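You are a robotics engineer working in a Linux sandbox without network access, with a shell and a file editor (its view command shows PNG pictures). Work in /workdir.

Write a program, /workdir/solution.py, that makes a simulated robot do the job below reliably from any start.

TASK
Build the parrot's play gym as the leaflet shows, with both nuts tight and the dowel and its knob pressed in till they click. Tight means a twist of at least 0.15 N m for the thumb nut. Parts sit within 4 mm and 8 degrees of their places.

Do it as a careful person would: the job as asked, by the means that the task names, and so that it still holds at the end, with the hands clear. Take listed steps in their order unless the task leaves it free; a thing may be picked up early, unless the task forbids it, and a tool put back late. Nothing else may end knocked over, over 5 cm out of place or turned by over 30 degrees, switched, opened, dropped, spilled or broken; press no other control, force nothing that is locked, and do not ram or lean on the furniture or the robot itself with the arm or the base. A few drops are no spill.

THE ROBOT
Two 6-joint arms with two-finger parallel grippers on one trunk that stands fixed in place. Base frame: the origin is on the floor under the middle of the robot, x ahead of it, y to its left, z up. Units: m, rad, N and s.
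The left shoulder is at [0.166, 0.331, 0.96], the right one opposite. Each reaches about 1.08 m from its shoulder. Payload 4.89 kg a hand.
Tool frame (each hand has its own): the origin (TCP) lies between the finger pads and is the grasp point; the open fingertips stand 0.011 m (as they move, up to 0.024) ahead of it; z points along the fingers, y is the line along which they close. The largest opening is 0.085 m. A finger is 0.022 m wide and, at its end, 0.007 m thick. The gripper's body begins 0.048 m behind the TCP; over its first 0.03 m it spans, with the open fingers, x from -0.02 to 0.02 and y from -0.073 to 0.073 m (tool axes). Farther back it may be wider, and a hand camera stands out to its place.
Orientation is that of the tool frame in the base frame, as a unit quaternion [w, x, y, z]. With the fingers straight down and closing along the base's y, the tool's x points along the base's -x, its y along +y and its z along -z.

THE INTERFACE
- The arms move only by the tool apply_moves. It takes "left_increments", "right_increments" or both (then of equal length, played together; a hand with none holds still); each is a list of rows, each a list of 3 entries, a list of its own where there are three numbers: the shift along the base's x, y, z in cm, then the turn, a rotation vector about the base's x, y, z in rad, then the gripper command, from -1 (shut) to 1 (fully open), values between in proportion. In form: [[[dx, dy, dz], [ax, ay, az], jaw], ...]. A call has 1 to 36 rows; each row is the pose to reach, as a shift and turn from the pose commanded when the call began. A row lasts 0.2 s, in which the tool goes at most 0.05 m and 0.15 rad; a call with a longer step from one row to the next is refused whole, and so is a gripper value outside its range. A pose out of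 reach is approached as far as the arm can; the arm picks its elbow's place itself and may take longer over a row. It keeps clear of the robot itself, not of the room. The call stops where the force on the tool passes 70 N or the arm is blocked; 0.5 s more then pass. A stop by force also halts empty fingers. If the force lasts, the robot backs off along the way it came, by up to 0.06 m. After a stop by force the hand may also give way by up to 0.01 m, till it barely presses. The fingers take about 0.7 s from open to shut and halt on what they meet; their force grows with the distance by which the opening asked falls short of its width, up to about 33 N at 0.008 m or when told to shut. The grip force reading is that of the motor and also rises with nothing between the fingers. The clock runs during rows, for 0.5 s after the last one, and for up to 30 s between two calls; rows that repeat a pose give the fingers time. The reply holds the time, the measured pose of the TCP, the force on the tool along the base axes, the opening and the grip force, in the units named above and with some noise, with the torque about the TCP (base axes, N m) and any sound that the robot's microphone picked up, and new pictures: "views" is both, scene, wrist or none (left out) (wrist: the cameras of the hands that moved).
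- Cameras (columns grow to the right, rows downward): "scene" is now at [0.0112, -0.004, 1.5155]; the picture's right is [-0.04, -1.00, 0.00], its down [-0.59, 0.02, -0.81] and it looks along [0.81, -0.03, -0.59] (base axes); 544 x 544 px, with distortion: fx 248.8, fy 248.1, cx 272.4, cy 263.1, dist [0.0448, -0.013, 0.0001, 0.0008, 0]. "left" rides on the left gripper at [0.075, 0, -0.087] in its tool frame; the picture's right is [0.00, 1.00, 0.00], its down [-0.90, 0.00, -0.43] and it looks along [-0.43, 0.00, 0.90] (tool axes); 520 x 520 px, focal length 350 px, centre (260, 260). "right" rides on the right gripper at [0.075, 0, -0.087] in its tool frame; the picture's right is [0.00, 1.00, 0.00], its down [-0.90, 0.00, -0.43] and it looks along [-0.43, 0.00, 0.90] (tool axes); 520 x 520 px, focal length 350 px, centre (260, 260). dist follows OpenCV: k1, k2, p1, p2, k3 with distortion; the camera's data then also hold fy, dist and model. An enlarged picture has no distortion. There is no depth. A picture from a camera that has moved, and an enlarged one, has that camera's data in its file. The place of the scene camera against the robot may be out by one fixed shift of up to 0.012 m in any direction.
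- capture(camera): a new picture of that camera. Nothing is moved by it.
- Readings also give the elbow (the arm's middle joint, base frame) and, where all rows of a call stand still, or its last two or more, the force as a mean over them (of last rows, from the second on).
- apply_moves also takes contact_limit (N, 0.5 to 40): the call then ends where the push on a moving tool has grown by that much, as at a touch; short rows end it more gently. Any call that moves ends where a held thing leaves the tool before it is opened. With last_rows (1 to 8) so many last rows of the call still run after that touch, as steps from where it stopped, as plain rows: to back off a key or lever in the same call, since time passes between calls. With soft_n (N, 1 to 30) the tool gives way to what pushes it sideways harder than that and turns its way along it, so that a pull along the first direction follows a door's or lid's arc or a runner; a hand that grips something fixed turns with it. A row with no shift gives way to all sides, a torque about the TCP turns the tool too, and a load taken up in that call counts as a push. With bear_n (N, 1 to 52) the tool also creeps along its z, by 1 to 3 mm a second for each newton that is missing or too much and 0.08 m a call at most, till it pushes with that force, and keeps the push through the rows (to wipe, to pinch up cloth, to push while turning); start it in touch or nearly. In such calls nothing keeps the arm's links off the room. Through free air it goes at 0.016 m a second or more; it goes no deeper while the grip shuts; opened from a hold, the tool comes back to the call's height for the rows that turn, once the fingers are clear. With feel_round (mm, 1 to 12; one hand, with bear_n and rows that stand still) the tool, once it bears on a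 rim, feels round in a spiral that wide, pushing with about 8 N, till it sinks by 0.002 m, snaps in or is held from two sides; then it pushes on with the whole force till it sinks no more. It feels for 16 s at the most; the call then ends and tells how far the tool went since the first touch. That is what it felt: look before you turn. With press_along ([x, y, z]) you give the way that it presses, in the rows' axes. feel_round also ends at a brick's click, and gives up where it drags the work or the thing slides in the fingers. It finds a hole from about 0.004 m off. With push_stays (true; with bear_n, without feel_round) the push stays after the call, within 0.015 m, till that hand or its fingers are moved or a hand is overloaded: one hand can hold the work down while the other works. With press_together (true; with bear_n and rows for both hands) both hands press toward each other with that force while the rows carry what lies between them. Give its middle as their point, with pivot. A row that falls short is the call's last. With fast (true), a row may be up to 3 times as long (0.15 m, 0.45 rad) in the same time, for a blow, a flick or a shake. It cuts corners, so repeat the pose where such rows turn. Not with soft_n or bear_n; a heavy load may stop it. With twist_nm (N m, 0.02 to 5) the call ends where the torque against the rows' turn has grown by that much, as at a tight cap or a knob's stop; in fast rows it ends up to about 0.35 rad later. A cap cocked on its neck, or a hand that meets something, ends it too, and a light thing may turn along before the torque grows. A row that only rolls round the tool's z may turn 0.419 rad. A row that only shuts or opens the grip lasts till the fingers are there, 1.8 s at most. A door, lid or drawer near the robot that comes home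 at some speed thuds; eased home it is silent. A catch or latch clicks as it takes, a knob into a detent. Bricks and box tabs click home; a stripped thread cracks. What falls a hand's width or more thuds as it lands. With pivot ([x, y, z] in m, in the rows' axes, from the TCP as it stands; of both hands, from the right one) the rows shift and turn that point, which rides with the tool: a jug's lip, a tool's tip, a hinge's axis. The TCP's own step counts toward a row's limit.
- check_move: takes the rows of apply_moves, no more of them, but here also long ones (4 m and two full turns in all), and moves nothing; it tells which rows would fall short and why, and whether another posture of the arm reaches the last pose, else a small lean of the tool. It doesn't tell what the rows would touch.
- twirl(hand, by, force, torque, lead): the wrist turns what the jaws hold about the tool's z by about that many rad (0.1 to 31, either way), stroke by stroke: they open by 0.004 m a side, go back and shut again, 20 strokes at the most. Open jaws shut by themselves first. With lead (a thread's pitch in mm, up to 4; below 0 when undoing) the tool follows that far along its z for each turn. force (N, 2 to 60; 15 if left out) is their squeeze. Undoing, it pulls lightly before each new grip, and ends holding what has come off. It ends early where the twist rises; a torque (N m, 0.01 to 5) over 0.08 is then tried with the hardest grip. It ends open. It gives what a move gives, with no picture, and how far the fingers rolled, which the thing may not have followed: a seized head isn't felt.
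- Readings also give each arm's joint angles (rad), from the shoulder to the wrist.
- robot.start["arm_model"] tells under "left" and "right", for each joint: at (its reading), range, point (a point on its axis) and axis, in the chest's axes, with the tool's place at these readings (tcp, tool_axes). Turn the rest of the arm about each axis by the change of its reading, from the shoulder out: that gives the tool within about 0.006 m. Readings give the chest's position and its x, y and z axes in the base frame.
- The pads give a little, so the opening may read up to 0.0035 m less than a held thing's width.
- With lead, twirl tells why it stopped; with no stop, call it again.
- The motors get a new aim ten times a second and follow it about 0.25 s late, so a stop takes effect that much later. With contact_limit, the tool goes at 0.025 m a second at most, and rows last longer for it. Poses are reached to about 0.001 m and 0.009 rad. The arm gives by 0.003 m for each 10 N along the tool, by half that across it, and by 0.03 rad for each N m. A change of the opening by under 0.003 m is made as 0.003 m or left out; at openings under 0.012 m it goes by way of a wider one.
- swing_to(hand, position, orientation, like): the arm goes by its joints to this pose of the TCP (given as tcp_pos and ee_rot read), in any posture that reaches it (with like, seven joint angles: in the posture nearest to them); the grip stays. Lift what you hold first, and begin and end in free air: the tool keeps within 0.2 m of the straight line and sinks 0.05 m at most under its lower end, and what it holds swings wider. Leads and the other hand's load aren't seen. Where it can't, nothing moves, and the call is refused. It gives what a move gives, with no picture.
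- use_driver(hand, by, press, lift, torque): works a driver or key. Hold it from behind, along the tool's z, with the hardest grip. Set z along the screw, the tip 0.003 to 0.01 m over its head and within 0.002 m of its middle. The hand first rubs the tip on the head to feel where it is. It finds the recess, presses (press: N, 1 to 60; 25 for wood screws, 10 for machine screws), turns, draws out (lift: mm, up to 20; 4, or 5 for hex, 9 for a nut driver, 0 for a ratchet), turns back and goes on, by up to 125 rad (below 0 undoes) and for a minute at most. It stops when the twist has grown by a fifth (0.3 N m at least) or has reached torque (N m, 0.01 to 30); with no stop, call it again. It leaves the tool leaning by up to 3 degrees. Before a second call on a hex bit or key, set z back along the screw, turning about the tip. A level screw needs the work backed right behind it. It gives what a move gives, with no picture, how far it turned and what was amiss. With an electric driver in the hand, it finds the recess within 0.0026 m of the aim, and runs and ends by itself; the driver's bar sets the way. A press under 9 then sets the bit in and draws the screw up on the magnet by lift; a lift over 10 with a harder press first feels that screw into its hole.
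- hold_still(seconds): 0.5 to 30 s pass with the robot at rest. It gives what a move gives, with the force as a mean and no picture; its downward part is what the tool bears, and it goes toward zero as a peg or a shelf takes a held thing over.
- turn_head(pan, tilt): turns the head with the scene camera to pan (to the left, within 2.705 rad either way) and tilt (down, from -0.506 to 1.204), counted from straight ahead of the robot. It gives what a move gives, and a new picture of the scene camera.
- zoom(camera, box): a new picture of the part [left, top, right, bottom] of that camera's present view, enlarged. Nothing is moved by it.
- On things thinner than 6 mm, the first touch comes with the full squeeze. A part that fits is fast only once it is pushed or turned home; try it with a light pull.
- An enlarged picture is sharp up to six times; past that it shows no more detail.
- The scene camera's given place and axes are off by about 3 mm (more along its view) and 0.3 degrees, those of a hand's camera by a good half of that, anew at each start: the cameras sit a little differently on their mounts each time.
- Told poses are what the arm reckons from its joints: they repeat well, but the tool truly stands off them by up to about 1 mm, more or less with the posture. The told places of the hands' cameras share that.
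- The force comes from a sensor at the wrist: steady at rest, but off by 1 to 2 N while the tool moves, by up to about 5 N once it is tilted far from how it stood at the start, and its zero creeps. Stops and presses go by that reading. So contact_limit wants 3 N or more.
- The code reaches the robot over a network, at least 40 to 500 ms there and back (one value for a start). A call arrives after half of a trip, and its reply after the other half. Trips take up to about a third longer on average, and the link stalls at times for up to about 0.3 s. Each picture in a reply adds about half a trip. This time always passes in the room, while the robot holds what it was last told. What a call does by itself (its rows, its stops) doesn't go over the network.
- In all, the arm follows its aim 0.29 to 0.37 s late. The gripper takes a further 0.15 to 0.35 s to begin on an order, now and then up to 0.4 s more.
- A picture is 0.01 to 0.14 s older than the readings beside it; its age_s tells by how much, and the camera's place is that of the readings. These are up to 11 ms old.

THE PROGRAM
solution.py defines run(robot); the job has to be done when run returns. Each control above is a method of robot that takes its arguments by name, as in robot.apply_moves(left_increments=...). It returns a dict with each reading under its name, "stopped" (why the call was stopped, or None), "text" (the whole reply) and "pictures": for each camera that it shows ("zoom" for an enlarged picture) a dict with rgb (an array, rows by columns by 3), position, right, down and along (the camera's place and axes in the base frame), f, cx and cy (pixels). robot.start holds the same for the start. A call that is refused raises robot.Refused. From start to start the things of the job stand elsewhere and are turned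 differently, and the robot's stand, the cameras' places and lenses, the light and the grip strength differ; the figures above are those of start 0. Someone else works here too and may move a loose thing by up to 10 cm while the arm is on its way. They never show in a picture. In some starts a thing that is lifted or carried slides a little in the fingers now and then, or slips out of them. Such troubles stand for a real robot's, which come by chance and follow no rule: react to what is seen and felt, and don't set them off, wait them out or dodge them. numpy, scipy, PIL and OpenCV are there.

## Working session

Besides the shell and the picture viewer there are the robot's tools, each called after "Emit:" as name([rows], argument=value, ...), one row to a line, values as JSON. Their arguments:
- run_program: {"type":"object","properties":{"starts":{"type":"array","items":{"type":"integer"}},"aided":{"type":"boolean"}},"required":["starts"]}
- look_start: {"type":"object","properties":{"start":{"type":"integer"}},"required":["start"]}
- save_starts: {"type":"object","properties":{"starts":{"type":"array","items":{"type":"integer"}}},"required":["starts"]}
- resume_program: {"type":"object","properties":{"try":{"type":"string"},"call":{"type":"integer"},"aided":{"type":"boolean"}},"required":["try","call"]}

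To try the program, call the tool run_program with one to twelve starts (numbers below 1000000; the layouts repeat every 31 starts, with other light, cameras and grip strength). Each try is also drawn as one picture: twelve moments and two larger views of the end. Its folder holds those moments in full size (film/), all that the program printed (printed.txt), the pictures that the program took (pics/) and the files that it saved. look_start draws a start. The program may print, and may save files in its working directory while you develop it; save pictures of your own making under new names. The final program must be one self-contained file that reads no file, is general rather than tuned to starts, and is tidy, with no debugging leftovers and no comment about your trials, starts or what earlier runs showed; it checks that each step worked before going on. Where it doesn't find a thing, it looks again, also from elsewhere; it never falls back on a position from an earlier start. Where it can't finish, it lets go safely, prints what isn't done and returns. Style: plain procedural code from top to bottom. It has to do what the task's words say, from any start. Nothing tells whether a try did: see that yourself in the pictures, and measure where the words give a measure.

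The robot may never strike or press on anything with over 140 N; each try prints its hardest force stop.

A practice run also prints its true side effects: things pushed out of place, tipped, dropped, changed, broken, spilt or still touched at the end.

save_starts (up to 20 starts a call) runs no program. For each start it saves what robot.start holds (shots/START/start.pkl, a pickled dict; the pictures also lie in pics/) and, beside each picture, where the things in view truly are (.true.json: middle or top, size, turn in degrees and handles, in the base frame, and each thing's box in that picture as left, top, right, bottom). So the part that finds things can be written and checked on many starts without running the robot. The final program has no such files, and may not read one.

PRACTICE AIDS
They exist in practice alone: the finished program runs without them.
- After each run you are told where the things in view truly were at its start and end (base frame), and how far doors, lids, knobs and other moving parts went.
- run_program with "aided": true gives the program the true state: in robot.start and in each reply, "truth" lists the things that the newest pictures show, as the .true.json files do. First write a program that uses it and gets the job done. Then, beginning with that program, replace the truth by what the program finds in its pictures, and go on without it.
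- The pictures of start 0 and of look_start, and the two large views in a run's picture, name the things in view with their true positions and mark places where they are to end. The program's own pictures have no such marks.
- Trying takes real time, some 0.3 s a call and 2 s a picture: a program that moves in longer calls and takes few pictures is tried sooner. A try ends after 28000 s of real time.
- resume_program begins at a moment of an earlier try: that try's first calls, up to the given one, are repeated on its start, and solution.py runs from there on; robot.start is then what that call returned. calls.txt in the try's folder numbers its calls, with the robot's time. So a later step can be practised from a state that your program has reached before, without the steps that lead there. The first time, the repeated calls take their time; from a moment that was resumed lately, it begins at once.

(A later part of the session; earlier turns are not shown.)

```bash
cd /workdir && cat src/75_looking.py
```

```text
# ---------------------------------------------------------------- looking again

def sight(view, name):
    """Measure a thing anew about where it is believed to stand; False if it isn't there."""
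    thing = THINGS[name]
    T, score = fit_near(name, thing["T"], view)
    if score < FOUND or farthest(thing["shape"], T, thing["T"]) > 0.004 and score < SURE:
        return False
    if thing["on"] == "rack":
        settle("rack", shifted(THINGS["rack"]["T"], (T - thing["T"])[:3, 3]))
    thing["T"] = T
    return True


def vantage(hand, points, suits):
    """Tool poses from which the hand's camera has the points in sight, along a line that suits; best first."""
    others, found, target = solids(), [], (points.min(0) + points.max(0)) / 2
    distance = 0.2 + 0.7 * np.linalg.norm(points - target, axis=1).max()
    for yaw, pitch, farther in itertools.product(range(-180, 180, 30), (-45, -25, 0, 20, 45), (0, 0.1)):
        T = viewpoint(hand, target, distance + farther, yaw, pitch)
        view = lens(hand, T)
        cost = pose_costs(hand, T, 0.0) + abs(pitch + 25) / 25 + 10 * farther
        if cost < np.inf and suits(unit(target - view["T"][:3, 3])):
            found.append((cost + 12 * (1 - in_sight(view, points[::1 + len(points) // 40], others).mean()), T))
    return (T for _, T in sorted(found, key=lambda pair: pair[0])
            if hand_room(hand, T, FULL_OPENING, others, 0.025) >= 0.025)


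def look_at(points, suits=np.any):
    """A hand's picture of some points, or None if neither hand can get one."""
    for hand in sorted(HANDS, key=lambda hand: (hand == "left") != (points[:, 1].mean() > 0)):
        for T in itertools.islice(vantage(hand, points, suits), 3) if held_by(hand) is None else ():
            park(other(hand))
            if route(hand, T):
                travel(hand, T)
                return look(hand, points, 0.06)
    return None


def look_round():
    """The head's pictures of the table with both arms out of the way, marked where they differ from the kept ones."""
    for hand in HANDS:
        park(hand)
    tiles = list(table_tiles())
    for view, before in zip(tiles, JOB["tiles"]):
        change = np.log((blurred(view, 1)[0] + 6) / (blurred(before, 1)[0] + 6))
        changed = (np.abs(change - np.median(change, (0, 1))).max(2) > 0.09).astype(np.uint8)
        changed = cv2.morphologyEx(changed, cv2.MORPH_OPEN, np.ones((2, 2)))
        view["changed"] = cv2.morphologyEx(changed, cv2.MORPH_CLOSE, np.ones((13, 13))) > 0
    return tiles


def hidden_places(name):
    """Places on the table to search from above: first the last known one, then what the head can't see."""
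    low, high = JOB["table outline"].min(0) + 0.05, JOB["table outline"].max(0) - 0.05
    spots = box(np.arange(low[0], min(high[0], 1.16), 0.02), np.arange(low[1], high[1], 0.02), [0])
    spots[:, 2] = level_under(spots) + 0.012
    others = solids([name])
    spots = spots[[all(near_depth(shape, T, spot[None], MM) > 0 for shape, T, _ in others) for spot in spots]]
    worth = np.where(in_sight(lens("scene"), spots, others), 0.03, 1.0)
    if THINGS[name]["last"] is not None:
        worth *= 1 + 20 * np.exp(-np.linalg.norm(spots[:, :2] - THINGS[name]["last"][:2, 3], axis=1) / 0.08)
    near = np.linalg.norm(spots[:, None, :2] - spots[:, :2], axis=2) < 0.11
    for _ in range(14):
        best = (near @ worth).argmax()
        yield spots[near[best]]
        worth[near[best]] *= 0.01


def usual_places(name):
    """Where a lost part may be without lying loose: where it was, at its seat or in the rack."""
    thing = THINGS[name]
    if thing["last"] is None:
        return []
    period = KINDS[thing["kind"]]["rests"][0][1] if "dowel" in thing["mates"] else 0
    return ([thing["last"]] + [seat_pose(name, thing["stop"]) @ spin(Z, yaw) for yaw in np.arange(0, period or 1, 15)]
            + ([rack_pose(name)] if name in RACK_PLACES else []))


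def confirm(name, guesses, first):
    """Check poses found in one view against a second view; the two together tell how high and how tipped it lies."""
    shape, others = THINGS[name]["shape"], solids([name])
    middle, flat = apply(guesses[0], shape["middle"]), THINGS[name]["kind"] == "side"
    ray = unit(middle - first["T"][:3, 3])
    second = look_at(apply(guesses[0], shape["skin"]),
                     lambda across: across @ ray < 0.85 and (not flat or abs(across @ guesses[0][:3, 1]) > 0.4))
    if second is None:
        return None, 0.0

    def level_fit(guess):
        T, score = fit_near(name, guess, second)
        U, first_score = fit_near(name, T, first)
        allowed = 0.004 if first["camera"] == "scene" else 0.002
        return T, np.sqrt(score * first_score) + 0.07 - 40 * max(0.0, farthest(shape, T, U) - allowed)

    def free_fit(guess):
        T = refine(shape, guess, [first, second], MOVES, others, reaches=(5, 3, 2, 1.2, 0.7))[0]
        scores = [likeness(name, T, view, MOVES, [0.3 * MM] * 3 + [0.002] * 3)[1] for view in (first, second)]
        return T, np.sqrt(np.prod(scores)) * (apply(T, shape["cloud"])[:, 2].min() > JOB["table"] - 0.003)

    def free_fits(T, found_in, view):
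        about, length = apply(T, shape["middle"]), T[:3, (shape["high"] - shape["low"]).argmax()]
        deeper = unit(about - found_in["T"][:3, 3])
        across = unit(np.cross(deeper, length))
        tipped = [turned(turned(T, length * roll, about), across * tip, about)
                  for tip in np.arange(-0.7, 0.7, 0.005 / shape["size"]) for roll in (0, -0.35, 0.35)]
        shifts, spans = np.c_[[deeper, length, across], np.zeros((3, 3))], (0.06, 0.2 * shape["size"], 0.003)
        return [free_fit(U) for U in search(shape, tipped, view, shifts, spans, 2 * MM, others, 4) + [T]]

    def borne_out(fits):
        return [(T, score) for T, score in fits if score > FOUND and own_outline(name, T, second) > 0]

    if shape["size"] < 0.02:                         # which way round a small part lies is hard to tell from afar
        guesses = guesses + [turned(T, np.pi * Z, apply(T, shape["middle"])) for T in guesses if 45 < lean(T) < 135]
    fits = borne_out([level_fit(T) for T in guesses] + [fit for T in guesses for fit in free_fits(T, first, second)])
    if shape["size"] > SMALL and likeliest(fits)[1] < SURE + 0.1:
        fits += borne_out(free_fits(fit_leaning(second, name, middle)[0], second, first))
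    return likeliest(fits)


def candidates(name, tiles):
    """Lists of (pose, likeness, view) for a part: from the head's pictures, then from above with the hands' cameras."""
    def lying(view):
        return [(*fit, view) for fit in find_in(view, name) + [likeness(name, T, view) for T in usual_places(name)]]

    yield [find for view in tiles for find in lying(view)]
    if THINGS[name]["shape"]["size"] > SMALL:
        yield [(*fit, view) for view in tiles for fit in find_leaning(view, name)]
    yield from map(lying, filter(None, map(look_at, hidden_places(name))))


def locate(name, tiles):
    """Search for a part until two views agree on its pose; False if it isn't found."""
    thing = THINGS[name]
    thing.update(last=thing["last"] if thing["T"] is None else thing["T"], T=None, on=None, done=False, doubt=False,
                 sought=True)
    middle = thing["shape"]["middle"]
    for finds in candidates(name, tiles):
        finds = [find for find in finds if find[1] > 0.5 * FOUND and from_shoulders(apply(find[0], middle)) < 1.1]
        finds.sort(key=lambda find: -find[1] - 2 * own_outline(name, find[0], find[2]))
        fits = []
        while finds and len(fits) < 3 and likeliest(fits)[1] < SURE:
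            best, _, view = finds[0]
            close = [np.linalg.norm(apply(T, middle) - apply(best, middle)) < 0.04 for T, _, _ in finds]
            fits.append(confirm(name, [find[0] for find, near in zip(finds, close) if near and find[2] is view][:3], view))
            finds = [find for find, near in zip(finds, close) if not near]
        T, score = likeliest(fits)
        if score > (SURE if thing["shape"]["size"] > SMALL else FOUND + 0.1):
            racked = name in RACK_PLACES and lean(T) < 15 and np.linalg.norm((T - rack_pose(name))[:3, 3]) < 0.012
            thing.update(T=T, sought=False, on="rack" if racked else "base" if over_seat(name, T) else None)
            return True
    return False


def locate_board(name):
    """Find the base or the rack again, with all that stands on it, within a shove of where it was."""
    board = THINGS[name]
    riders = [part for part in ORDER if THINGS[part]["on"] == name and not THINGS[part]["hand"]]
    shape = loaded(name, {part: inverse(board["T"]) @ THINGS[part]["T"] for part in riders})
    view, others = look("scene", apply(board["T"], shape["cloud"]), 0.12), solids([name, *riders])
    shoves = np.arange(-0.1, 0.11, 0.05)
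    guesses = [shifted(board["T"] @ spin(Z, yaw), shove) for yaw in range(-35, 36, 7) for shove in box(shoves, shoves, [0])]
    starts = search(shape, guesses, view, FLAT_MOVES, (0.026, 0.026, shape["size"] / 16), 3 * MM, others, 8)
    T, share = likeliest([refine(shape, T, [view], FLAT_MOVES, others, reaches=(5, 3, 2, 1.2, 0.7))[:2] for T in starts])
    if share < 0.5 and (riders or name == "base"):
        raise Mishap(f"the {name} is not to be seen")
    if share >= 0.5 and farthest(shape, T, board["T"]) > 0.005:
        settle(name, T)
    board["doubt"] = False


def has_moved(name, tiles):
    """Whether the head's pictures have changed where the thing stood, and no longer show it there."""
    thing = THINGS[name]
    view, pixels = max(((view, outline(thing["shape"], thing["T"], view, solids([name]))["pixels"]) for view in tiles),
                       key=lambda pair: len(pair[1]))
    if len(pixels) < 15 or view["changed"][tuple(pixels.astype(int).T[::-1])].mean() < 0.3:
        return False
    T, score = fit_near(name, thing["T"], view)
    return score < (SURE if name in BOARDS else FOUND) or farthest(thing["shape"], T, thing["T"]) > 0.008


def knocked_out(name, tiles):
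    """Whether a part that was built in is plainly seen lying elsewhere."""
    if THINGS[name]["kind"] not in ("rung", "cup") or not has_moved(name, tiles):
        return False
    T, score = likeliest([fit for view in tiles for fit in find_in(view, name)])
    return score > SURE and np.linalg.norm((T - THINGS[name]["T"])[:2, 3]) > 0.04


def take_stock(keep=False):
    """Look round, and find anew whatever is missing, in doubt or no longer where it was; may keep the pictures."""
    tiles = look_round()
    for name in BOARDS:
        if THINGS[name]["doubt"] or has_moved(name, tiles):
            locate_board(name)
    for name in ORDER:
        thing = THINGS[name]
        if thing["done"]:
            thing["doubt"] = knocked_out(name, tiles)
        elif thing["T"] is not None and not (thing["hand"] or thing["on"] or thing["doubt"]):
            thing["doubt"] = has_moved(name, tiles)
    for name in ORDER:
        if THINGS[name]["doubt"] or THINGS[name]["T"] is None and not THINGS[name]["sought"]:
            locate(name, tiles)
    if keep:
        JOB["tiles"] = tiles


# ---------------------------------------------------------------- measuring at the seat

def fit_in_hand(view, name):
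    """See how the part sits between the pads: as it was taken, slid, swung round as well, or the other way up."""
    thing, others = THINGS[name], solids()
    shape, start, closing, tcp = thing["shape"], view["tool"] @ thing["in_hand"], view["tool"][:3, 1], view["tool"][:3, 3]
    up = unit(Z - closing * closing[2])
    moves = np.kron(np.eye(2), [np.cross(closing, up), up, closing])[[0, 1, 5, 2, 3, 4]]

    def best_fit(guesses, trust, doubt, expected=start):
        fits = [(start, 0.0)]
        for T, share, count in (refine(shape, guess, [view], moves, others, trust) for guess in guesses):
            shift = apply(T @ inverse(expected), tcp) - tcp
            aside, rise = np.linalg.norm(shift - up * (shift @ up)), max(0.0, shift @ up)
            fits.append((T, share * count / (count + 5) - doubt - 20 * aside - 30 * rise))
        return likeliest(fits)

    near = [start] + search(shape, [start], view, moves[[0, 3]], (0.003, 0.0015), 0.5 * MM, others)
    slid = [shifted(start, -up * drop) for drop in (-0.004, -0.002, *np.arange(0.002, 0.032, 0.0025))]
    fits = [best_fit(near, (1.2 * MM, 0.2 * MM, 0.003, 0.7 * MM, 0.003, 0.003), 0.0),
            best_fit(slid, (0.7 * MM, 2 * MM, 0.002, 0.7 * MM, 0.003, 0.003), 0.06)]
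    for expected in (start, turned(start, np.pi * closing, apply(start, shape["middle"]))):
        if likeliest(fits)[1] < SURE:
            swung = [turned(shifted(expected, -up * drop), closing * angle, tcp)
                     for drop in np.arange(0, 0.03, 0.007) for angle in np.radians(np.arange(-45, 46, 3))]
            fits.append(best_fit(search(shape, swung, view, moves[:2], (0.006, 0.004), MM, others, 8),
                                 (4 * MM, 4 * MM, 0.05, 0.7 * MM, 0.02, 0.02), 0.15 + 0.05 * (expected is not start), expected))
    T = likeliest(fits)[0]
    thing.update(T=T, in_hand=inverse(view["tool"]) @ T)


def fit_base(view, held=()):
    """Measure the base anew, as far as the view shows enough of it; False if it isn't where it was."""
    base, others = THINGS["base"], solids(["base"]) + list(held)
    shape, start, trust = base["shape"], base["T"], (0.4 * MM, 0.4 * MM, 0.002)
    guesses = [start] + search(shape, [start], view, FLAT_MOVES, (0.009, 0.009, 0.004), 1.5 * MM, others)
    fits = [refine(shape, start, [view], FLAT_MOVES, others, trust, (4, 2.5, 1.5, 0.8, 0.5), guess) for guess in guesses]
    T, share, count = max(fits, key=lambda fit: fit[1] - 10 * farthest(shape, fit[0], start))
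    base["doubt"] = count >= 60 and share <= 0.5 and refine(shape, T, [view], FLAT_MOVES, others, trust, [4])[1] < 0.75
    if count >= 60 and share > 0.5:
        settle("base", T)
    return not base["doubt"]


def fit_mate(view, name, held=()):
    """Measure how a built-in part stands and leans; the view's own error in height is fitted along and left out."""
    thing, others = THINGS[name], solids([name]) + list(held)
    shape, start = thing["shape"], thing["T"]
    lever = start[:3, 3] - apply(start, shape["middle"])
    moves = np.r_[[np.r_[np.cross(lever, axis), axis] / np.linalg.norm(lever) for axis in (X, Y)], MOVES[:3]]
    guesses = [start] + search(shape, [start], view, moves[:2], (0.004, 0.004), 0.5 * MM, others)
    fits = [refine(shape, start, [view], moves, others, np.array([0.5, 0.5, 0.5, 0.5, 0.3]) * MM, (2, 1.5, 1, 0.7, 0.5), guess)
            for guess in guesses]
    T, share, count = max(fits, key=lambda fit: fit[1] - 20 * farthest(shape, fit[0], start))
    if count >= 20 and share > 0.4:
        thing["T"] = shifted(T, Z * (start - T)[2, 3])


def see_top(name):
    """Measure the leaning dowel from two sides, or its knob from above; returns how far the top stands off its place."""
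    thing = THINGS[name]
    points, top = apply(thing["T"], thing["shape"]["skin"]), thing["shape"]["high"] * Z
    if name == "dowel":
        views = [look_at(points, lambda ray: abs(ray @ way) < 0.3 and ray[2] > -0.8) for way in (Y, X)]
        for view in filter(None, views * 2):
            fit_base(view)
            fit_mate(view, name)
    else:
        view = look_at(points, lambda ray: ray[2] < -0.9)
        if view and fit_base(view):
            sight(view, name)
    return (apply(thing["T"], top) - apply(THINGS["base"]["T"] @ thing["seat"], top)) * [1, 1, 0]


def over_seat(name, T):
    """Whether the part, at this pose, is at its seat or on the way into it."""
    offset = (T - seat_pose(name))[:3, 3]
    return lean(T) < 10 and np.linalg.norm(offset[:2]) < 0.012 and offset[2] < THINGS[name]["entry"] + 0.004


def inspect(view, name):
    """Measure how a part sits at its seat; True if it is home, False if it is askew or isn't there."""
    thing = THINGS[name]
    fit_base(view)
    for mate in thing["mates"]:
        fit_mate(view, mate)
    seat, trust = seat_pose(name), (0.7 * MM, 0.7 * MM, 2 * MM, 0.02, 0.02, 0.03)
    guesses = [shifted(seat, Z * height) for height in np.arange(0, thing["entry"] + 0.006, 0.003)]
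    fits = [likeness(name, T, view, MOVES, trust) for T in guesses + [T for T in [thing["T"]] if T is not None]]
    T, score = max(fits, key=lambda fit: fit[1] + 0.05 * (fit is fits[0]))
    if score < FOUND:
        thing.update(last=seat, T=None, on=None)
        return False
    home = abs(T[2, 3] - seat[2, 3]) < 2.8 * MM and np.linalg.norm(turn_between(T, seat)) < np.radians(6)
    thing.update(T=seat if home else T, on="base")
    return home
```

```bash
cd /workdir && cat src/85_fitting.py src/90_job.py
```

```text
# ---------------------------------------------------------------- building in

def short_of_seat(name):
    return THINGS[name]["T"][2, 3] - seat_pose(name)[2, 3]


def bear_down(hand, force, **options):
    """Push straight down with this force."""
    play(hand, [JOB["aim"][hand]] * 7, bear_n=force, press_along=[0, 0, -1], **options)


def ease_off(hand):
    """Take the push off again: the arm's aim has crept on beyond the tool while it pushed."""
    for _ in range(5):
        push = reading(hand, "wrist_force")[2] - JOB["free force"][hand]
        if push > 14:
            bear_down(hand, 6)
        elif push > 2:
            play(hand, [shifted(JOB["aim"][hand], Z * push * 0.5 * MM)] * 2)
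    JOB["aim"][hand] = tool(hand)


def drag(name):
    """Press on a loose part with the shut fingertips and draw it into the open; False if that can't be done."""
    thing, plan = THINGS[name], None if THINGS[name]["on"] else plan_drag(name)
    if plan is None:
        return False
    hand, at, shift = plan
    set_jaw(hand, 0.0)
    travel(hand, shifted(at, Z * LIFT_OFF))
    thing["doubt"] = True
    if feel_along(hand, line(tool(hand), shifted(at, -0.012 * Z), 0.002), 4):
        at = tool(hand)
        play(hand, [at] * 3 + line(at, shifted(at, shift), 0.004), bear_n=7, press_along=[0, 0, -1])
        ease_off(hand)
        thing["T"] = shifted(thing["T"], shift)
    go_straight(hand, shifted(tool(hand), Z * LIFT_OFF), 0.005)
    return True


def press_home(hand, forces):
    """Push down ever harder until a click is heard."""
    for force in forces:
        if not JOB["clicked"]:
            bear_down(hand, force)
    ease_off(hand)


def press_top(name):
    """Press on the part's top with the shut fingertips, held as upright as the reach allows."""
    thing, others = THINGS[name], solids([name, *THINGS[name]["mates"]])
    top = apply(thing["T"], thing["shape"]["high"] * Z)
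    poses = [(hand, pointing(top, yaw, pitch) @ pose(-Z * reach_of_tips(0.0)))
             for hand in HANDS for yaw in range(-180, 180, 15) for pitch in range(0, 35, 4)]
    for hand, T in sorted(poses, key=lambda pair: pose_costs(*pair, LIFT_OFF) + 40 * pair[1][2, 2]):
        if pose_costs(hand, T, LIFT_OFF) < np.inf and hand_room(hand, shifted(T, -0.012 * Z), 0.0, others, 0.004) >= 0.004:
            set_jaw(hand, 0.0)
            travel(hand, shifted(T, Z * LIFT_OFF))
            feel_along(hand, line(tool(hand), shifted(T, -0.01 * Z), 0.002), 5)
            press_home(hand, (25, 40, 52))
            go_straight(hand, shifted(T, Z * LIFT_OFF))
            return


def swing_limits(hand, name, T, opening):
    """How far (rad) the tool can swing about the nut's axis from the pose T, clockwise and back."""
    others, axis, limits = solids([name]), THINGS[name]["T"][:3, 3], []
    for way in (-1, 1):
        angle = 0.0
        while angle < 2.0:
            U = turned(T, way * (angle + 0.06) * Z, axis)
            if posture(hand, U)["stretch"] > MAX_STRETCH - 0.008 or hand_room(hand, U, opening, others, 2 * MM) < LEAST_ROOM:
                break
            angle += 0.06
        limits.append(way * angle)
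    return limits


def arc(T, axis, start, end, step=0.12):
    return [turned(T, angle * Z, axis) for angle in np.linspace(start, end, int(abs(end - start) / step) + 2)[1:]]


def tighten(hand, name):
    """Run the held nut down its stud, stroke by stroke, until it bears a twist; False if it never does."""
    thing, opening = THINGS[name], THINGS[name]["width"] + FINGER_GAP
    axis, T = thing["T"][:3, 3], tool(hand)
    grip = shifted(T, -Z * max(0.0, short_of_seat(name) - 2 * MM))
    end, start = swing_limits(hand, name, grip, opening)
    angle, turns = 0.0, 0.0
    for _ in range(int(25 * 2 * np.pi / (start - end)) if start - end > 0.3 else 0):
        stopped = play(hand, arc(T, axis, angle, end), twist_nm=NUT_TWIST)
        reached = turn_between(T, tool(hand))[2]
        if stopped:
            reached -= 0.1
            play(hand, arc(T, axis, reached + 0.1, reached, 0.03) + [turned(T, reached * Z, axis)] * 2)
        twist = reading(hand, "wrist_torque")[2]
        turns += (angle - reached) / (2 * np.pi)
        height = seat_pose(name, max(0.0, thing["stop"] - turns * MM))[2, 3]
        thing.update(hand=None, on="base", T=pose([*axis[:2], height]))
        set_jaw(hand, opening)
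        if stopped and twist - reading(hand, "wrist_torque")[2] > NUT_TWIST - 0.03:
            return True
        if turns > 10:
            break
        T, angle = grip, start
        glide(hand, arc(T, axis, reached, start))
        set_jaw(hand, 0.0)
        thing.update(hand=hand, in_hand=inverse(tool(hand)) @ thing["T"])
        check_hold(hand)
    return False


def thread_on(hand, name):
    """Find the dowel's tip with the held part's bore, trying round about if need be; False if it isn't found."""
    thing = THINGS[name]
    heights = thing["entry"] - np.arange(-3 * MM, min(12 * MM, thing["entry"] - thing["stop"]), 1.3 * MM)
    for offset in [0 * X, *lathe([(3 * MM, 0)], 6), *lathe([(6 * MM, 0)], 12)]:
        poses = [seat_pose(name, height, offset) @ inverse(thing["in_hand"]) for height in heights]
        if feel_along(hand, line(tool(hand), poses[0], 0.003) + poses, 5):
            bear_down(hand, 8)
            ease_off(hand)
        if short_of_seat(name) < thing["entry"] - 4 * MM:
            return True
        go_straight(hand, shifted(tool(hand), Z * 0.005))
    return False


def work_in(hand, name, goal):
    """Lower the lined-up part to its goal, feeling for the way in if it is held up; False if it stays out."""
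    thing = THINGS[name]
    enough, top, threaded = thing["stop"] + 1.5 * MM, thing["entry"] + HOVER, "dowel" in thing["mates"]
    if threaded:
        if not thread_on(hand, name):
            return False
        top = short_of_seat(name)
    lower(hand, name, goal, top, thing["entry"], 5)
    if short_of_seat(name) > enough:
        bear_down(hand, 10)
    if short_of_seat(name) > enough and not threaded:
        bear_down(hand, 12, feel_round=4)
    ease_off(hand)
    beside_stud = thing["kind"] == "nut" and short_of_seat(name) < 0
    return short_of_seat(name) < max(enough, thing["entry"] - 7.5 * MM) and not beside_stud


def press_dowel(hand):
    """Press the held dowel home; hard only if the fingers have room to slide down to its collar."""
    thing, T = THINGS["dowel"], tool(hand)
    fingertips = apply(T, hand_shapes(in_mm(thing["width"]))[0]["cloud"])[:, 2].min()
    low = shifted(T, Z * (seat_pose("dowel")[2, 3] + 0.004 - fingertips))
    backed = in_reach(hand, low) and hand_room(hand, low, thing["width"], solids(), LEAST_ROOM) >= LEAST_ROOM
    press_home(hand, (18, 30, 42, 52) if backed else (16,))


def insert(name):
    """Bring the held part to its seat; if it stays out, draw it back and aim a little beside."""
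    thing, hand = THINGS[name], THINGS[name]["hand"]
    JOB["clicked"], top = False, thing["entry"] + HOVER
    for offset in [0 * X] if "dowel" in thing["mates"] else 2.5 * MM * np.array([0 * X, X, -X, Y, -Y]):
        goal = functools.partial(seat_pose, name, offset=offset)
        line_up(hand, name, goal, top, True)
        if work_in(hand, name, goal):
            return
        if feel_along(hand, line(tool(hand), shifted(tool(hand), Z * max(0.0, top - short_of_seat(name))), 0.004), 18):
            return
    raise Mishap(f"the {name} does not go in")


def make_fast(name):
    """Tighten or press home the part that is at its seat, if it is of that kind, and let go of it."""
    thing, hand = THINGS[name], THINGS[name]["hand"]
    if thing["kind"] == "nut":
        if hand is None:
            thing["T"], seat = seat_pose(name, max(0.0, short_of_seat(name))), dict(seat_site(name), lift=0.0)
            plan = choose_grip(seat, seat)
            if not (plan and take(name, plan)):
                raise Mishap(f"there is no grip for turning the {name}")
            hand = plan["hand"]
        thing["fast"] = tighten(hand, name)
    if hand:
        if thing["kind"] == "dowel":
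            press_dowel(hand)
        thing.update(T=seat_pose(name, max(0.0, short_of_seat(name))), on="base")
        let_go(hand, name)
    if thing["kind"] in ("dowel", "knob"):
        if not JOB["clicked"]:
            press_top(name)
        thing["fast"] = JOB["clicked"]


def true_up(name):
    """Take the dowel by its top or by its knob and set it upright, for it can lean in its hole."""
    thing = THINGS[name]
    for _ in range(3):
        off = see_top(name)
        if np.linalg.norm(off) < 0.002:
            return
        place = site(name, thing["T"], 0.0, solids([name, "dowel"]))
        for costs in place["costs"].values():
            costs[place["at"][..., 2, 3] < THINGS["base"]["T"][2, 3] + 0.135] = np.inf
        plan = choose_grip(place, place)
        if plan is None:
            raise Mishap(f"there is no grip for setting the {name} upright")
        hand, at, opening = plan["hand"], plan["take"], plan["width"] + FINGER_GAP
        travel(hand, plan["hover"])
        set_jaw(hand, opening)
        if not feel_along(hand, line(tool(hand), at, 0.005) + [at], 7):
            set_jaw(hand, 0.0)
            play(hand, line(at, shifted(at, -off), MM) + [shifted(at, -off)] * 2)
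            set_jaw(hand, opening)
            thing["T"] = THINGS["base"]["T"] @ thing["seat"]
        go_straight(hand, shifted(plan["hover"], -off), 0.012)


# ---------------------------------------------------------------- the job

def fetch(name):
    """Pick the part up with a grip that takes it to its seat, or else bring it nearer to that; True if it is held."""
    thing = THINGS[name]
    if thing["T"] is None:
        raise Mishap(f"the {name} is nowhere to be seen")
    plan = plan_move(name, solids([name])) or plan_shift(name, source_site(name, solids([name]))) or plan_askew(name)
    if plan:
        if take(name, plan) and not plan["final"]:
            lay_down(name, plan["target"]["T"])
    elif not slide_base(lambda T: -room(thing["shape"], thing["T"], [(shapes()["base"], T, 0.0)], 0.03)):
        if not drag(name):
            for near in THINGS.values():
                if near["T"] is not None and not near["on"] and near["kind"] in KINDS:
                    near["doubt"] = np.linalg.norm((near["T"] - thing["T"])[:3, 3]) < 0.08
            raise Mishap(f"there is no grip for the {name}")
        take_stock()
    return thing["hand"] is not None


def seated(name):
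    """Whether the part is in its seat, and wants no more than to be made fast."""
    thing = THINGS[name]
    return (thing["on"] == "base" and short_of_seat(name) < thing["stop"] + 0.0028
            and (thing["stop"] > 0 or np.linalg.norm(turn_between(thing["T"], seat_pose(name))) < np.radians(6)))


def check_seat(name):
    """Make sure that the part is at home: by its click if it has one, else by looking."""
    thing = THINGS[name]
    if thing["kind"] in ("dowel", "knob") and thing["fast"]:
        thing["T"] = seat_pose(name)
        return
    at_hand = [hand for hand in HANDS if gap_between(tool(hand), PARKED[hand]) > 0.5]
    if not (at_hand and inspect(look(at_hand[0]), name)):
        view = look_at(apply(seat_pose(name), thing["shape"]["skin"]))
        if not (view and inspect(view, name)):
            thing["fast"] = False
            raise Mishap(f"the {name} is not at home in its seat")
    if thing["stop"] > 0 and not thing["fast"]:
        raise Mishap(f"the {name} is not fast")


def advance(name, mishaps):
    """Bring the part one stage nearer to being built in; True once it is seen to be."""
    thing = THINGS[name]
    if thing["hand"]:
        seat = seat_site(name)
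        plan = choose_grip(seat, seat)
        if not (plan and mishaps % 2) and put_aside(name):
            thing["doubt"] = True
        elif not plan:
            set_down_as_held(name)
        if not thing["hand"]:
            take_stock()
            return False
        regard_as(name, plan)
    elif not seated(name) and not fetch(name):
        return False
    if thing["hand"]:
        insert(name)
    if thing["hand"] or not thing["fast"]:
        make_fast(name)
    check_seat(name)
    if thing["kind"] in ("dowel", "knob"):
        attempt(true_up, name)
    return True


def fetch_early(name):
    """Bring a loose part nearer now if the parts that go in before it would bar the way to it."""
    thing = THINGS[name]
    for _ in range(6):
        try:
            if thing["hand"] and not put_aside(name):
                set_down_as_held(name)
                take_stock()
            if thing["on"] or thing["T"] is None:
                return
            later = plan_move(name, foreseen(name, meanwhile=False))
            if later and later["cost"] < AWKWARD:
                return
            plan = plan_move(name, solids([name]), straight=False)
            if not later:
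                plan = plan or plan_askew(name)
            if not plan or later and plan["cost"] + 2 > later["cost"]:
                return
            if take(name, plan):
                lay_down(name, plan["target"]["T"])
                return
        except Mishap as mishap:
            print(mishap)
            attempt(take_stock)


def build_in(name):
    """Keep at a part until it is built in; False if mishaps keep that from it."""
    mishaps = 0
    for _ in range(20):
        try:
            if advance(name, mishaps):
                THINGS[name]["done"] = True
                return True
        except Mishap as mishap:
            print(mishap)
            mishaps += 3 if THINGS[name]["sought"] else 1
            if mishaps > 7:
                break
            THINGS[name]["sought"] = False
            attempt(take_stock)
    return False


def draw_base_near():
    if remoteness(THINGS["base"]["T"]) > LONG_REACH:
        slide_base(remoteness)


def build():
    survey()
    attempt(draw_base_near)
    for name in ORDER:
        fetch_early(name)
    for _ in range(len(ORDER) + 8):
        attempt(take_stock, True)
        attempt(draw_base_near)
        undone = [name for name in ORDER if not THINGS[name]["done"]]
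        if not undone or not build_in(undone[0]):
            return


def clear_away():
    """Lay down what is still held and take the hands out of the way."""
    for hand in HANDS:
        for lay in (put_aside, set_down_as_held):
            if held_by(hand):
                attempt(lay, held_by(hand))
        attempt(park, hand)


def attempt(step, *arguments):
    try:
        step(*arguments)
    except Mishap as mishap:
        print(mishap)


def run(robot):
    set_up(robot)
    attempt(build)
    clear_away()
    undone = [name for name in ORDER if not THINGS[name]["done"]]
    print("Not built in: " + ", ".join(undone) if undone else "The play gym is built.")
```

```bash
cd /workdir && cat src/80_handling.py; cat dev/s7.py dev/s8.py dev/x.py
```

```text
# ---------------------------------------------------------------- taking and placing

def feel_along(hand, poses, limit):
    """Run through poses until the tool meets something; True if it did."""
    return play(hand, poses, contact_limit=limit) is not None


def take(name, plan):
    """Pick the part up; False if it lies otherwise than was planned for."""
    hand, thing, source = plan["hand"], THINGS[name], plan["source"]
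    opening = plan["width"] + source["gap"]
    JOB["jaw"][hand] = min(opening, JOB["jaw"][hand])
    travel(hand, plan["hover"])
    if not sight(look(hand), name):
        thing["doubt"] = THINGS[thing["on"] or name]["doubt"] = True
        raise Mishap(f"the {name} is not where it was")
    change = thing["T"] @ inverse(source["T"])
    at, hover = change @ plan["take"], change @ plan["hover"]
    if gap_between(at, plan["take"]) > 0.04:
        source = dict(source, T=thing["T"], gripped=change @ source["gripped"], others=solids([name]))
        if not in_reach(hand, at) or access(hand, source, at, plan["width"])[0] is None:
            return False
    JOB["jaw"][hand] = opening
    glide(hand, line(tool(hand), hover) + [hover] * 2)
    if not feel_along(hand, line(hover, at, 0.005) + [at], 7):
        set_jaw(hand, 0.0)
    width = float(reading(hand, "opening"))
    if JOB["jaw"][hand] == 0 and -0.004 < width - plan["width"] < 0.002:
        thing.update(hand=hand, width=width,
                     in_hand=inverse(tool(hand)) @ at @ inverse(plan["leave"]) @ plan["target"]["T"])
        if not feel_along(hand, line(at, shifted(at, Z * source["lift"]), 0.004), 18):
            thing["on"] = None
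            return True
    thing.update(hand=None, doubt=True)
    set_jaw(hand, opening)
    go_straight(hand, hover)
    raise Mishap(f"the fingers did not get the {name} up")


def size_up(hand, name, built_in):
    """Measure the held part, and what it is to go onto, in one picture."""
    thing, view = THINGS[name], look(hand)
    fit_in_hand(view, name)
    held = [(thing["shape"], thing["T"], MM)]
    if built_in and not fit_base(view, held):
        raise Mishap("the base is not where it was")
    for mate in thing["mates"] if built_in else ():
        fit_mate(view, mate, held)


def line_up(hand, name, goal, height, built_in):
    """Carry the part to a height over its goal, with a look on the way in case it has slid down."""
    thing = THINGS[name]
    travel(hand, drawn_in(hand, goal(height + SLIDE) @ inverse(thing["in_hand"])))
    size_up(hand, name, built_in)
    for allowed in (0.002, 0.002, 0.0025, 0.003):
        T = goal(height) @ inverse(thing["in_hand"])
        JOB["aim"][hand] = tool(hand)
        if not in_reach(hand, shifted(T, -0.003 * T[:3, 2])):
            raise Mishap(f"the {name} has shifted too far in the fingers")
        over = shifted(T, Z * max(0.0, tool(hand)[2, 3] - T[2, 3]) / 2)
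        if feel_along(hand, line(tool(hand), over, 0.005) + line(over, T, 0.005) + [T], 6):
            go_straight(hand, shifted(tool(hand), Z * 0.015))
        size_up(hand, name, built_in)
        if farthest(thing["shape"], goal(height), thing["T"]) < allowed:
            return
    raise Mishap(f"the {name} cannot be lined up")


def lower(hand, name, goal, top, entry, limit):
    """Lower the part towards its goal until it meets something; returns how far it stays short."""
    thing, heights, height = THINGS[name], [top, top], top
    while height > -4 * MM:
        height -= 1.3 * MM if height < 6 * MM or -5 * MM < height - entry < 3 * MM else 3.5 * MM
        heights.append(height)
    feel_along(hand, [goal(height) @ inverse(thing["in_hand"]) for height in heights], limit)
    return thing["T"][2, 3] - goal(0.0)[2, 3]


def let_go(hand, name):
    """Open the fingers and draw the hand away from the part."""
    thing = THINGS[name]
    thing.update(hand=None, last=thing["T"])
    opening = thing["width"] + FINGER_GAP
    set_jaw(hand, opening)
    away = way_out(hand, tool(hand), opening, [(thing["shape"], thing["T"], 0.0)], solids([name]))[0]
    go_straight(hand, shifted(tool(hand), -0.05 * tool(hand)[:3, 2]) if away is None else away, 0.012)


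def lay_down(name, T):
    """Put the held part down at a resting pose."""
    thing, hand = THINGS[name], THINGS[name]["hand"]

    def goal(height):
        return shifted(T, Z * height)

    line_up(hand, name, goal, HOVER, False)
    lower(hand, name, goal, HOVER, 0.0, 3.5)
    let_go(hand, name)
    thing["T"] = T


def regard_as(name, plan):
    """Of the held part's like turns, go by the one that the plan has chosen."""
    THINGS[name]["in_hand"] = inverse(plan["leave"]) @ plan["target"]["T"]
    check_hold(plan["hand"])


def put_aside(name):
    """Lay the held part down wherever its grip allows; False if that is nowhere."""
    plan = plan_shift(name)
    if plan:
        regard_as(name, plan)
        lay_down(name, plan["target"]["T"])
    return plan is not None


def set_down_as_held(name):
    """Lower the held part onto a free spot just as it hangs in the fingers, and let it topple if it will."""
    thing, hand = THINGS[name], THINGS[name]["hand"]
    cloud = apply(thing["T"], thing["shape"]["cloud"])
    foot = np.r_[cloud[:, :2].mean(0), cloud[:, 2].min()]
    spots = sorted(free_spots(name, solids(), 20), key=lambda spot: not on_table(spot, 1.5 * thing["shape"]["size"]))
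    goals = (shifted(tool(hand), spot + 0.03 * Z - foot) for spot in spots)
    goal = next((T for T in goals if in_reach(hand, T) and route(hand, T, (0.016, 0.008))), None)
    if goal is None:
        raise Mishap(f"there is no place to lay the {name} down")
    travel(hand, goal)
    feel_along(hand, line(goal, shifted(goal, -0.035 * Z), 0.003), 4)
    let_go(hand, name)
    thing["doubt"] = True


def remoteness(T):
    """How far the farther post stands from the shoulder on its side, with the base at the pose T."""
    return max(EASY_REACH, *from_shoulders(apply(T, np.c_[POST_HOLES, (0, 0)] * MM)))


def best_shift(cost, others):
    """A clear shift of the base that lowers the cost of its pose without crowding other things much; or None."""
    shape, start = THINGS["base"]["shape"], THINGS["base"]["T"]
    berth = max(MM, room(shape, start, others, 0.007) - MM)

    def burden(shift):
        T = shifted(start, shift)
        return cost(T) + 0.2 * np.linalg.norm(shift) - sum(room(shape, T, [solid], 0.025) for solid in others)

    shifts = [(burden(shift), *shift) for shift in box(np.arange(-0.1, 0.05, 0.01), np.arange(-0.08, 0.09, 0.01), [0])
              if cost(shifted(start, shift)) < cost(start) - 0.012]
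    worst = burden(0 * X) - 0.008
    return next((np.array(shift) for value, *shift in sorted(shifts) if value < worst
                 and all(room(shape, T, others, berth) >= berth for T in line(start, shifted(start, shift), 0.008))), None)


def on_strip(pitch):
    """The tool pose with a fingertip in each of the base's two slots."""
    tips = np.array([*np.mean(LADDER_SLOTS, 0), BASE_TOP - 5.5 + 11 * np.sin(np.radians(pitch))]) * MM
    return THINGS["base"]["T"] @ pointing(tips, 0, pitch) @ pose(-Z * reach_of_tips(STRIP))


def slide_base(cost):
    """Slide the base to a pose of less cost, held by the strip between its empty slots; False if that can't be done."""
    base, opening = THINGS["base"], STRIP + 0.0055
    riders = [name for name in ORDER if THINGS[name]["on"] == "base"]
    others = solids(["base", *riders])
    shift = None if any(THINGS[name]["kind"] == "side" for name in riders) else best_shift(cost, others)
    holds = [] if shift is None else [
        (pose_costs(hand, on_strip(pitch), 0.08), hand, pitch) for hand in HANDS for pitch in range(0, 40, 5)
        if all(in_reach(hand, T) and hand_room(hand, T, opening, others, 0.005) >= 0.005
               for T in line(on_strip(pitch), shifted(on_strip(pitch), shift), 0.015))]
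    if not holds or min(holds)[0] == np.inf:
        return False
    _, hand, pitch = min(holds)
    JOB["jaw"][hand] = opening
    travel(hand, shifted(on_strip(pitch), Z * 0.04))
    if not fit_base(look(hand)):
        raise Mishap("the base is not where it was")
    go_straight(hand, shifted(on_strip(pitch), Z * 0.012), 0.01)
    feel_along(hand, line(tool(hand), on_strip(pitch), 0.002) + [on_strip(pitch)], 5)
    set_jaw(hand, 0.0)
    at = tool(hand)
    if abs(reading(hand, "opening") - STRIP) < 0.004:
        feel_along(hand, line(at, shifted(at, shift), 0.004) + [shifted(at, shift)], 25)
        settle("base", shifted(base["T"], (tool(hand) - at)[:3, 3] * [1, 1, 0]))
    set_jaw(hand, opening)
    go_straight(hand, shifted(tool(hand), Z * 0.04), 0.01)
    if not fit_base(look(hand)):
        raise Mishap("the base has not come along")
    return True


import sys; sys.path.insert(0,'dev')
from x import *
ims=[]
for s,ck,ns in ((62,48,(44,56,58)),(65,121,(114,191,193))):
    g=env('runs/028_start%d/ck/%d.pkl'%(s,ck)); globals().update({k:g[k] for k in 'refine search FLAT_MOVES MM farthest solids THINGS apply outline edge_terms edge_rates'.split()})
    for n in ns:
        v=view_of(g,n); base=THINGS['base']; others=solids(['base']); shape,start,trust=base['shape'],base['T'],(0.4*MM,0.4*MM,0.002)
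        guesses=[start]+search(shape,[start],v,FLAT_MOVES,(0.009,0.009,0.004),1.5*MM,others)
        print(s,n)
        for gu in guesses:
            T,sh,c=refine(shape,start,[v],FLAT_MOVES,others,trust,(4,2.5,1.5,0.8,0.5),gu); print('   ',g['_d'](start,gu),'->',g['_d'](start,T),'%.2f'%sh,c)
        ims.append(overlay(g,v,[(shape,start)],k=2,others=others)[440:])
cv2.imwrite('dev/a.png',np.vstack([np.hstack([ims[0],ims[2]]),np.hstack([ims[3],ims[5]])]))
import sys; sys.path.insert(0,'dev')
from x import *
g=env('runs/028_start62/ck/48.pkl'); globals().update({k:g[k] for k in 'refine search FLAT_MOVES MM farthest solids THINGS apply outline edge_terms edge_rates shifted'.split()})
v=view_of(g,44); base=THINGS['base']; others=solids(['base']); shape,start,trust=base['shape'],base['T'],(0.4*MM,0.4*MM,0.002)
rs=g['robust_step']
def dbg(rates,offsets,sure,slack,trust,amounts):
    r=rs(rates,offsets,sure,slack,trust,amounts); x=np.abs(rates[:,0])>0.5
    print('amounts',(amounts*1000).round(2),'n',x.sum(),'sure',sure[x].sum().round(1),'off',np.percentile((offsets/rates[:,0])[x&(sure>0)]*1000,[10,50,90]).round(2),'slack',(np.median(slack)*1000).round(2),'step',(r[0]*1000).round(2)); return r
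g['robust_step']=dbg
for d in (0,3,3.5):
    refine(shape,start,[v],FLAT_MOVES,others,trust,(4,2.5,1.5,0.8,0.5),shifted(start,[d*MM,0,0])); print()
import sys; sys.path.insert(0,'dev')
from replay import *
def env(ck,*dev):
    g={'_CFG':{}}
    for f in sorted(glob.glob('/workdir/src/*.py'))+['dev/rec.py','dev/trace.py',*dev]: exec(compile(open(f).read(),f,'exec'),g)
    things,job,n=pickle.load(open(ck,'rb'))
    folder=ck.split('/ck/')[0]; it=load(folder)
    for t in things.values():
        if t['kind'] in g['shapes'](): t['shape']=g['shapes']()[t['kind']]
    g['THINGS'].update(things); g['JOB'].update(job)
    g['JOB']['reading']=next(r for a,k,r in it[n::-1] if isinstance(r,dict) and 'left_tcp_pos' in r)
    g['JOB']['robot']=g['_Rec'](Replay(folder,n+1)); g['JOB']['n0']=job.get('n0',0)+n
    g['it']=it
    return g
def overlay(g,view,items,box=None,k=3,others=()):
    im=cv2.resize(view['rgb'][...,::-1].copy(),None,fx=k,fy=k,interpolation=cv2.INTER_CUBIC)
    for (shape,T),col in zip(items,[(255,0,255),(0,255,255),(255,255,0),(0,0,255)]*5):
        for p in g['outline'](shape,T,view,others)['pixels']: cv2.circle(im,tuple(np.round((p*k+(k-1)/2)*16).astype(int)),14,col,-1,cv2.LINE_AA,4)
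    if view['camera']!='scene': im=im[::-1,::-1]
    if box: x,y,w,h=box; im=im[y*k:(y+h)*k,x*k:(x+w)*k]
    return im.copy()
def view_of(g,n,n0=0):
    it=g['it']; i=n-n0
    g['JOB']['reading']=next(r for a,k,r in it[i::-1] if isinstance(r,dict) and 'left_tcp_pos' in r)
    return g['as_view'](it[i][1]['camera'],list(dec(it[i][2])['pictures'].values())[0])
```

```bash
cd /workdir && OMP_NUM_THREADS=1 python dev/s8.py; OMP_NUM_THREADS=1 python dev/s7.py; grep -n "FLAT_MOVES\|^MOVES" src/*.py | head -3
```

```text
amounts [0. 0. 0.] n 175 sure 145.8 off [1.41 2.93 3.75] slack 1.4 step [3.15 0.35 4.36]
amounts [3.15 0.35 4.36] n 175 sure 164.5 off [-0.33  0.31  0.96] slack 0.88 step [ 0.09 -0.02  0.36]
amounts [3.24 0.33 4.73] n 176 sure 165.2 off [-0.36  0.25  0.84] slack 0.52 step [-1.06 -0.31 -6.82]
amounts [ 2.18  0.02 -2.09] n 176 sure 120.4 off [-0.52  0.35  1.21] slack 0.31 step [-1.21 -0.03  0.04]
amounts [ 0.97 -0.01 -2.05] n 176 sure 55.9 off [-0.47  0.76  1.84] slack 0.31 step [-0.93  0.08  2.69]

amounts [3. 0. 0.] n 177 sure 165.9 off [-0.74  0.23  1.25] slack 1.4 step [0.55 0.44 7.07]
amounts [3.55 0.44 7.07] n 176 sure 165.5 off [-0.44  0.14  0.48] slack 0.88 step [-0.25 -0.08 -1.72]
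amounts [3.3  0.36 5.36] n 175 sure 164.5 off [-0.37  0.25  0.79] slack 0.52 step [-1.12 -0.33 -7.37]
amounts [ 2.18  0.03 -2.01] n 176 sure 119.5 off [-0.51  0.32  1.21] slack 0.31 step [-1.16 -0.04 -0.2 ]
amounts [ 1.02 -0.01 -2.21] n 176 sure 63.3 off [-0.46  0.72  1.76] slack 0.31 step [-0.97  0.09  2.84]

amounts [3.5 0.  0. ] n 178 sure 166.6 off [-1.32 -0.29  0.73] slack 1.4 step [0.06 0.44 7.13]
amounts [3.56 0.44 7.13] n 176 sure 165.5 off [-0.44  0.14  0.47] slack 0.88 step [-0.26 -0.08 -1.77]
amounts [3.3  0.36 5.36] n 175 sure 164.5 off [-0.36  0.25  0.79] slack 0.52 step [-1.12 -0.33 -7.37]
amounts [ 2.18  0.03 -2.01] n 176 sure 119.5 off [-0.51  0.32  1.21] slack 0.31 step [-1.16 -0.04 -0.2 ]
amounts [ 1.02 -0.01 -2.21] n 176 sure 63.0 off [-0.45  0.73  1.77] slack 0.31 step [-0.97  0.09  2.84]

62 44
    d(0.0 0.0 0.0 | 0.0 0.0 0.0) -> d(0.0 0.1 0.0 | 0.0 0.0 0.0) 0.38 336
    d(4.5 1.5 0.0 | 0.0 0.0 0.9) -> d(0.0 0.1 0.0 | 0.0 0.0 0.0) 0.37 336
    d(3.0 0.0 0.0 | 0.0 0.0 -0.5) -> d(0.0 0.1 0.0 | 0.0 0.0 0.0) 0.38 336
    d(0.0 0.0 0.0 | 0.0 0.0 -1.4) -> d(0.0 0.1 -0.0 | 0.0 0.0 0.0) 0.38 336
62 56
    d(0.0 0.0 0.0 | 0.0 0.0 0.0) -> d(-0.0 0.5 0.0 | 0.0 0.0 0.0) 0.22 136
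    d(3.0 0.0 0.0 | 0.0 0.0 0.5) -> d(-0.0 0.5 0.0 | 0.0 0.0 0.1) 0.22 136
    d(4.5 1.5 0.0 | 0.0 0.0 -0.9) -> d(-0.0 0.5 0.0 | 0.0 0.0 0.1) 0.22 136
    d(1.5 -3.0 0.0 | 0.0 0.0 1.4) -> d(-0.0 0.5 -0.0 | 0.0 0.0 0.0) 0.22 136
62 58
    d(0.0 0.0 0.0 | 0.0 0.0 0.0) -> d(0.0 0.5 0.0 | 0.0 0.0 0.1) 0.22 136
    d(3.0 0.0 0.0 | 0.0 0.0 0.5) -> d(0.0 0.5 0.0 | 0.0 0.0 0.1) 0.23 136
    d(4.5 1.5 0.0 | 0.0 0.0 -0.9) -> d(0.0 0.5 0.0 | 0.0 0.0 0.1) 0.22 136
    d(3.0 -3.0 0.0 | 0.0 0.0 1.4) -> d(0.0 0.5 0.0 | 0.0 0.0 0.1) 0.23 136
65 114
    d(0.0 0.0 0.0 | 0.0 0.0 0.0) -> d(0.1 -0.1 0.0 | 0.0 0.0 0.0) 0.40 319
    d(4.5 0.0 0.0 | 0.0 0.0 0.9) -> d(0.1 -0.1 0.0 | 0.0 0.0 0.0) 0.40 319
    d(3.0 0.0 0.0 | 0.0 0.0 -0.5) -> d(0.1 -0.1 0.0 | 0.0 0.0 0.0) 0.40 319
    d(0.0 -1.5 0.0 | 0.0 0.0 -1.4) -> d(0.1 -0.1 0.0 | 0.0 0.0 0.0) 0.40 319
65 191
    d(0.0 0.0 0.0 | 0.0 0.0 0.0) -> d(0.1 0.1 0.0 | 0.0 0.0 0.1) 0.29 379
    d(3.0 0.0 0.0 | 0.0 0.0 0.5) -> d(0.1 0.1 0.0 | 0.0 0.0 0.1) 0.29 379
    d(6.0 0.0 0.0 | 0.0 0.0 1.4) -> d(0.1 0.1 0.0 | 0.0 0.0 0.1) 0.29 379
    d(3.0 0.0 0.0 | 0.0 0.0 -0.9) -> d(0.1 0.1 0.0 | 0.0 0.0 0.1) 0.29 379
65 193
    d(0.0 0.0 0.0 | 0.0 0.0 0.0) -> d(0.1 0.0 0.0 | 0.0 0.0 0.1) 0.35 353
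    d(4.5 0.0 0.0 | 0.0 0.0 0.9) -> d(0.0 0.0 0.0 | 0.0 0.0 0.1) 0.35 353
    d(3.0 0.0 0.0 | 0.0 0.0 -0.5) -> d(0.0 0.0 0.0 | 0.0 0.0 0.1) 0.35 353
    d(3.0 -3.0 0.0 | 0.0 0.0 -1.4) -> d(0.0 0.0 -0.0 | 0.0 0.0 0.1) 0.35 353
src/00_head.py:35:MOVES = np.eye(6)                    # shifts along x, y, z, then turns about them
src/00_head.py:36:FLAT_MOVES = MOVES[[0, 1, 5]]
src/50_finding.py:130:    return MOVES[:2] if len(KINDS[thing["kind"]]["turns"]) == ROUND and abs(T[2, 2]) > 0.996 else FLAT_MOVES
```

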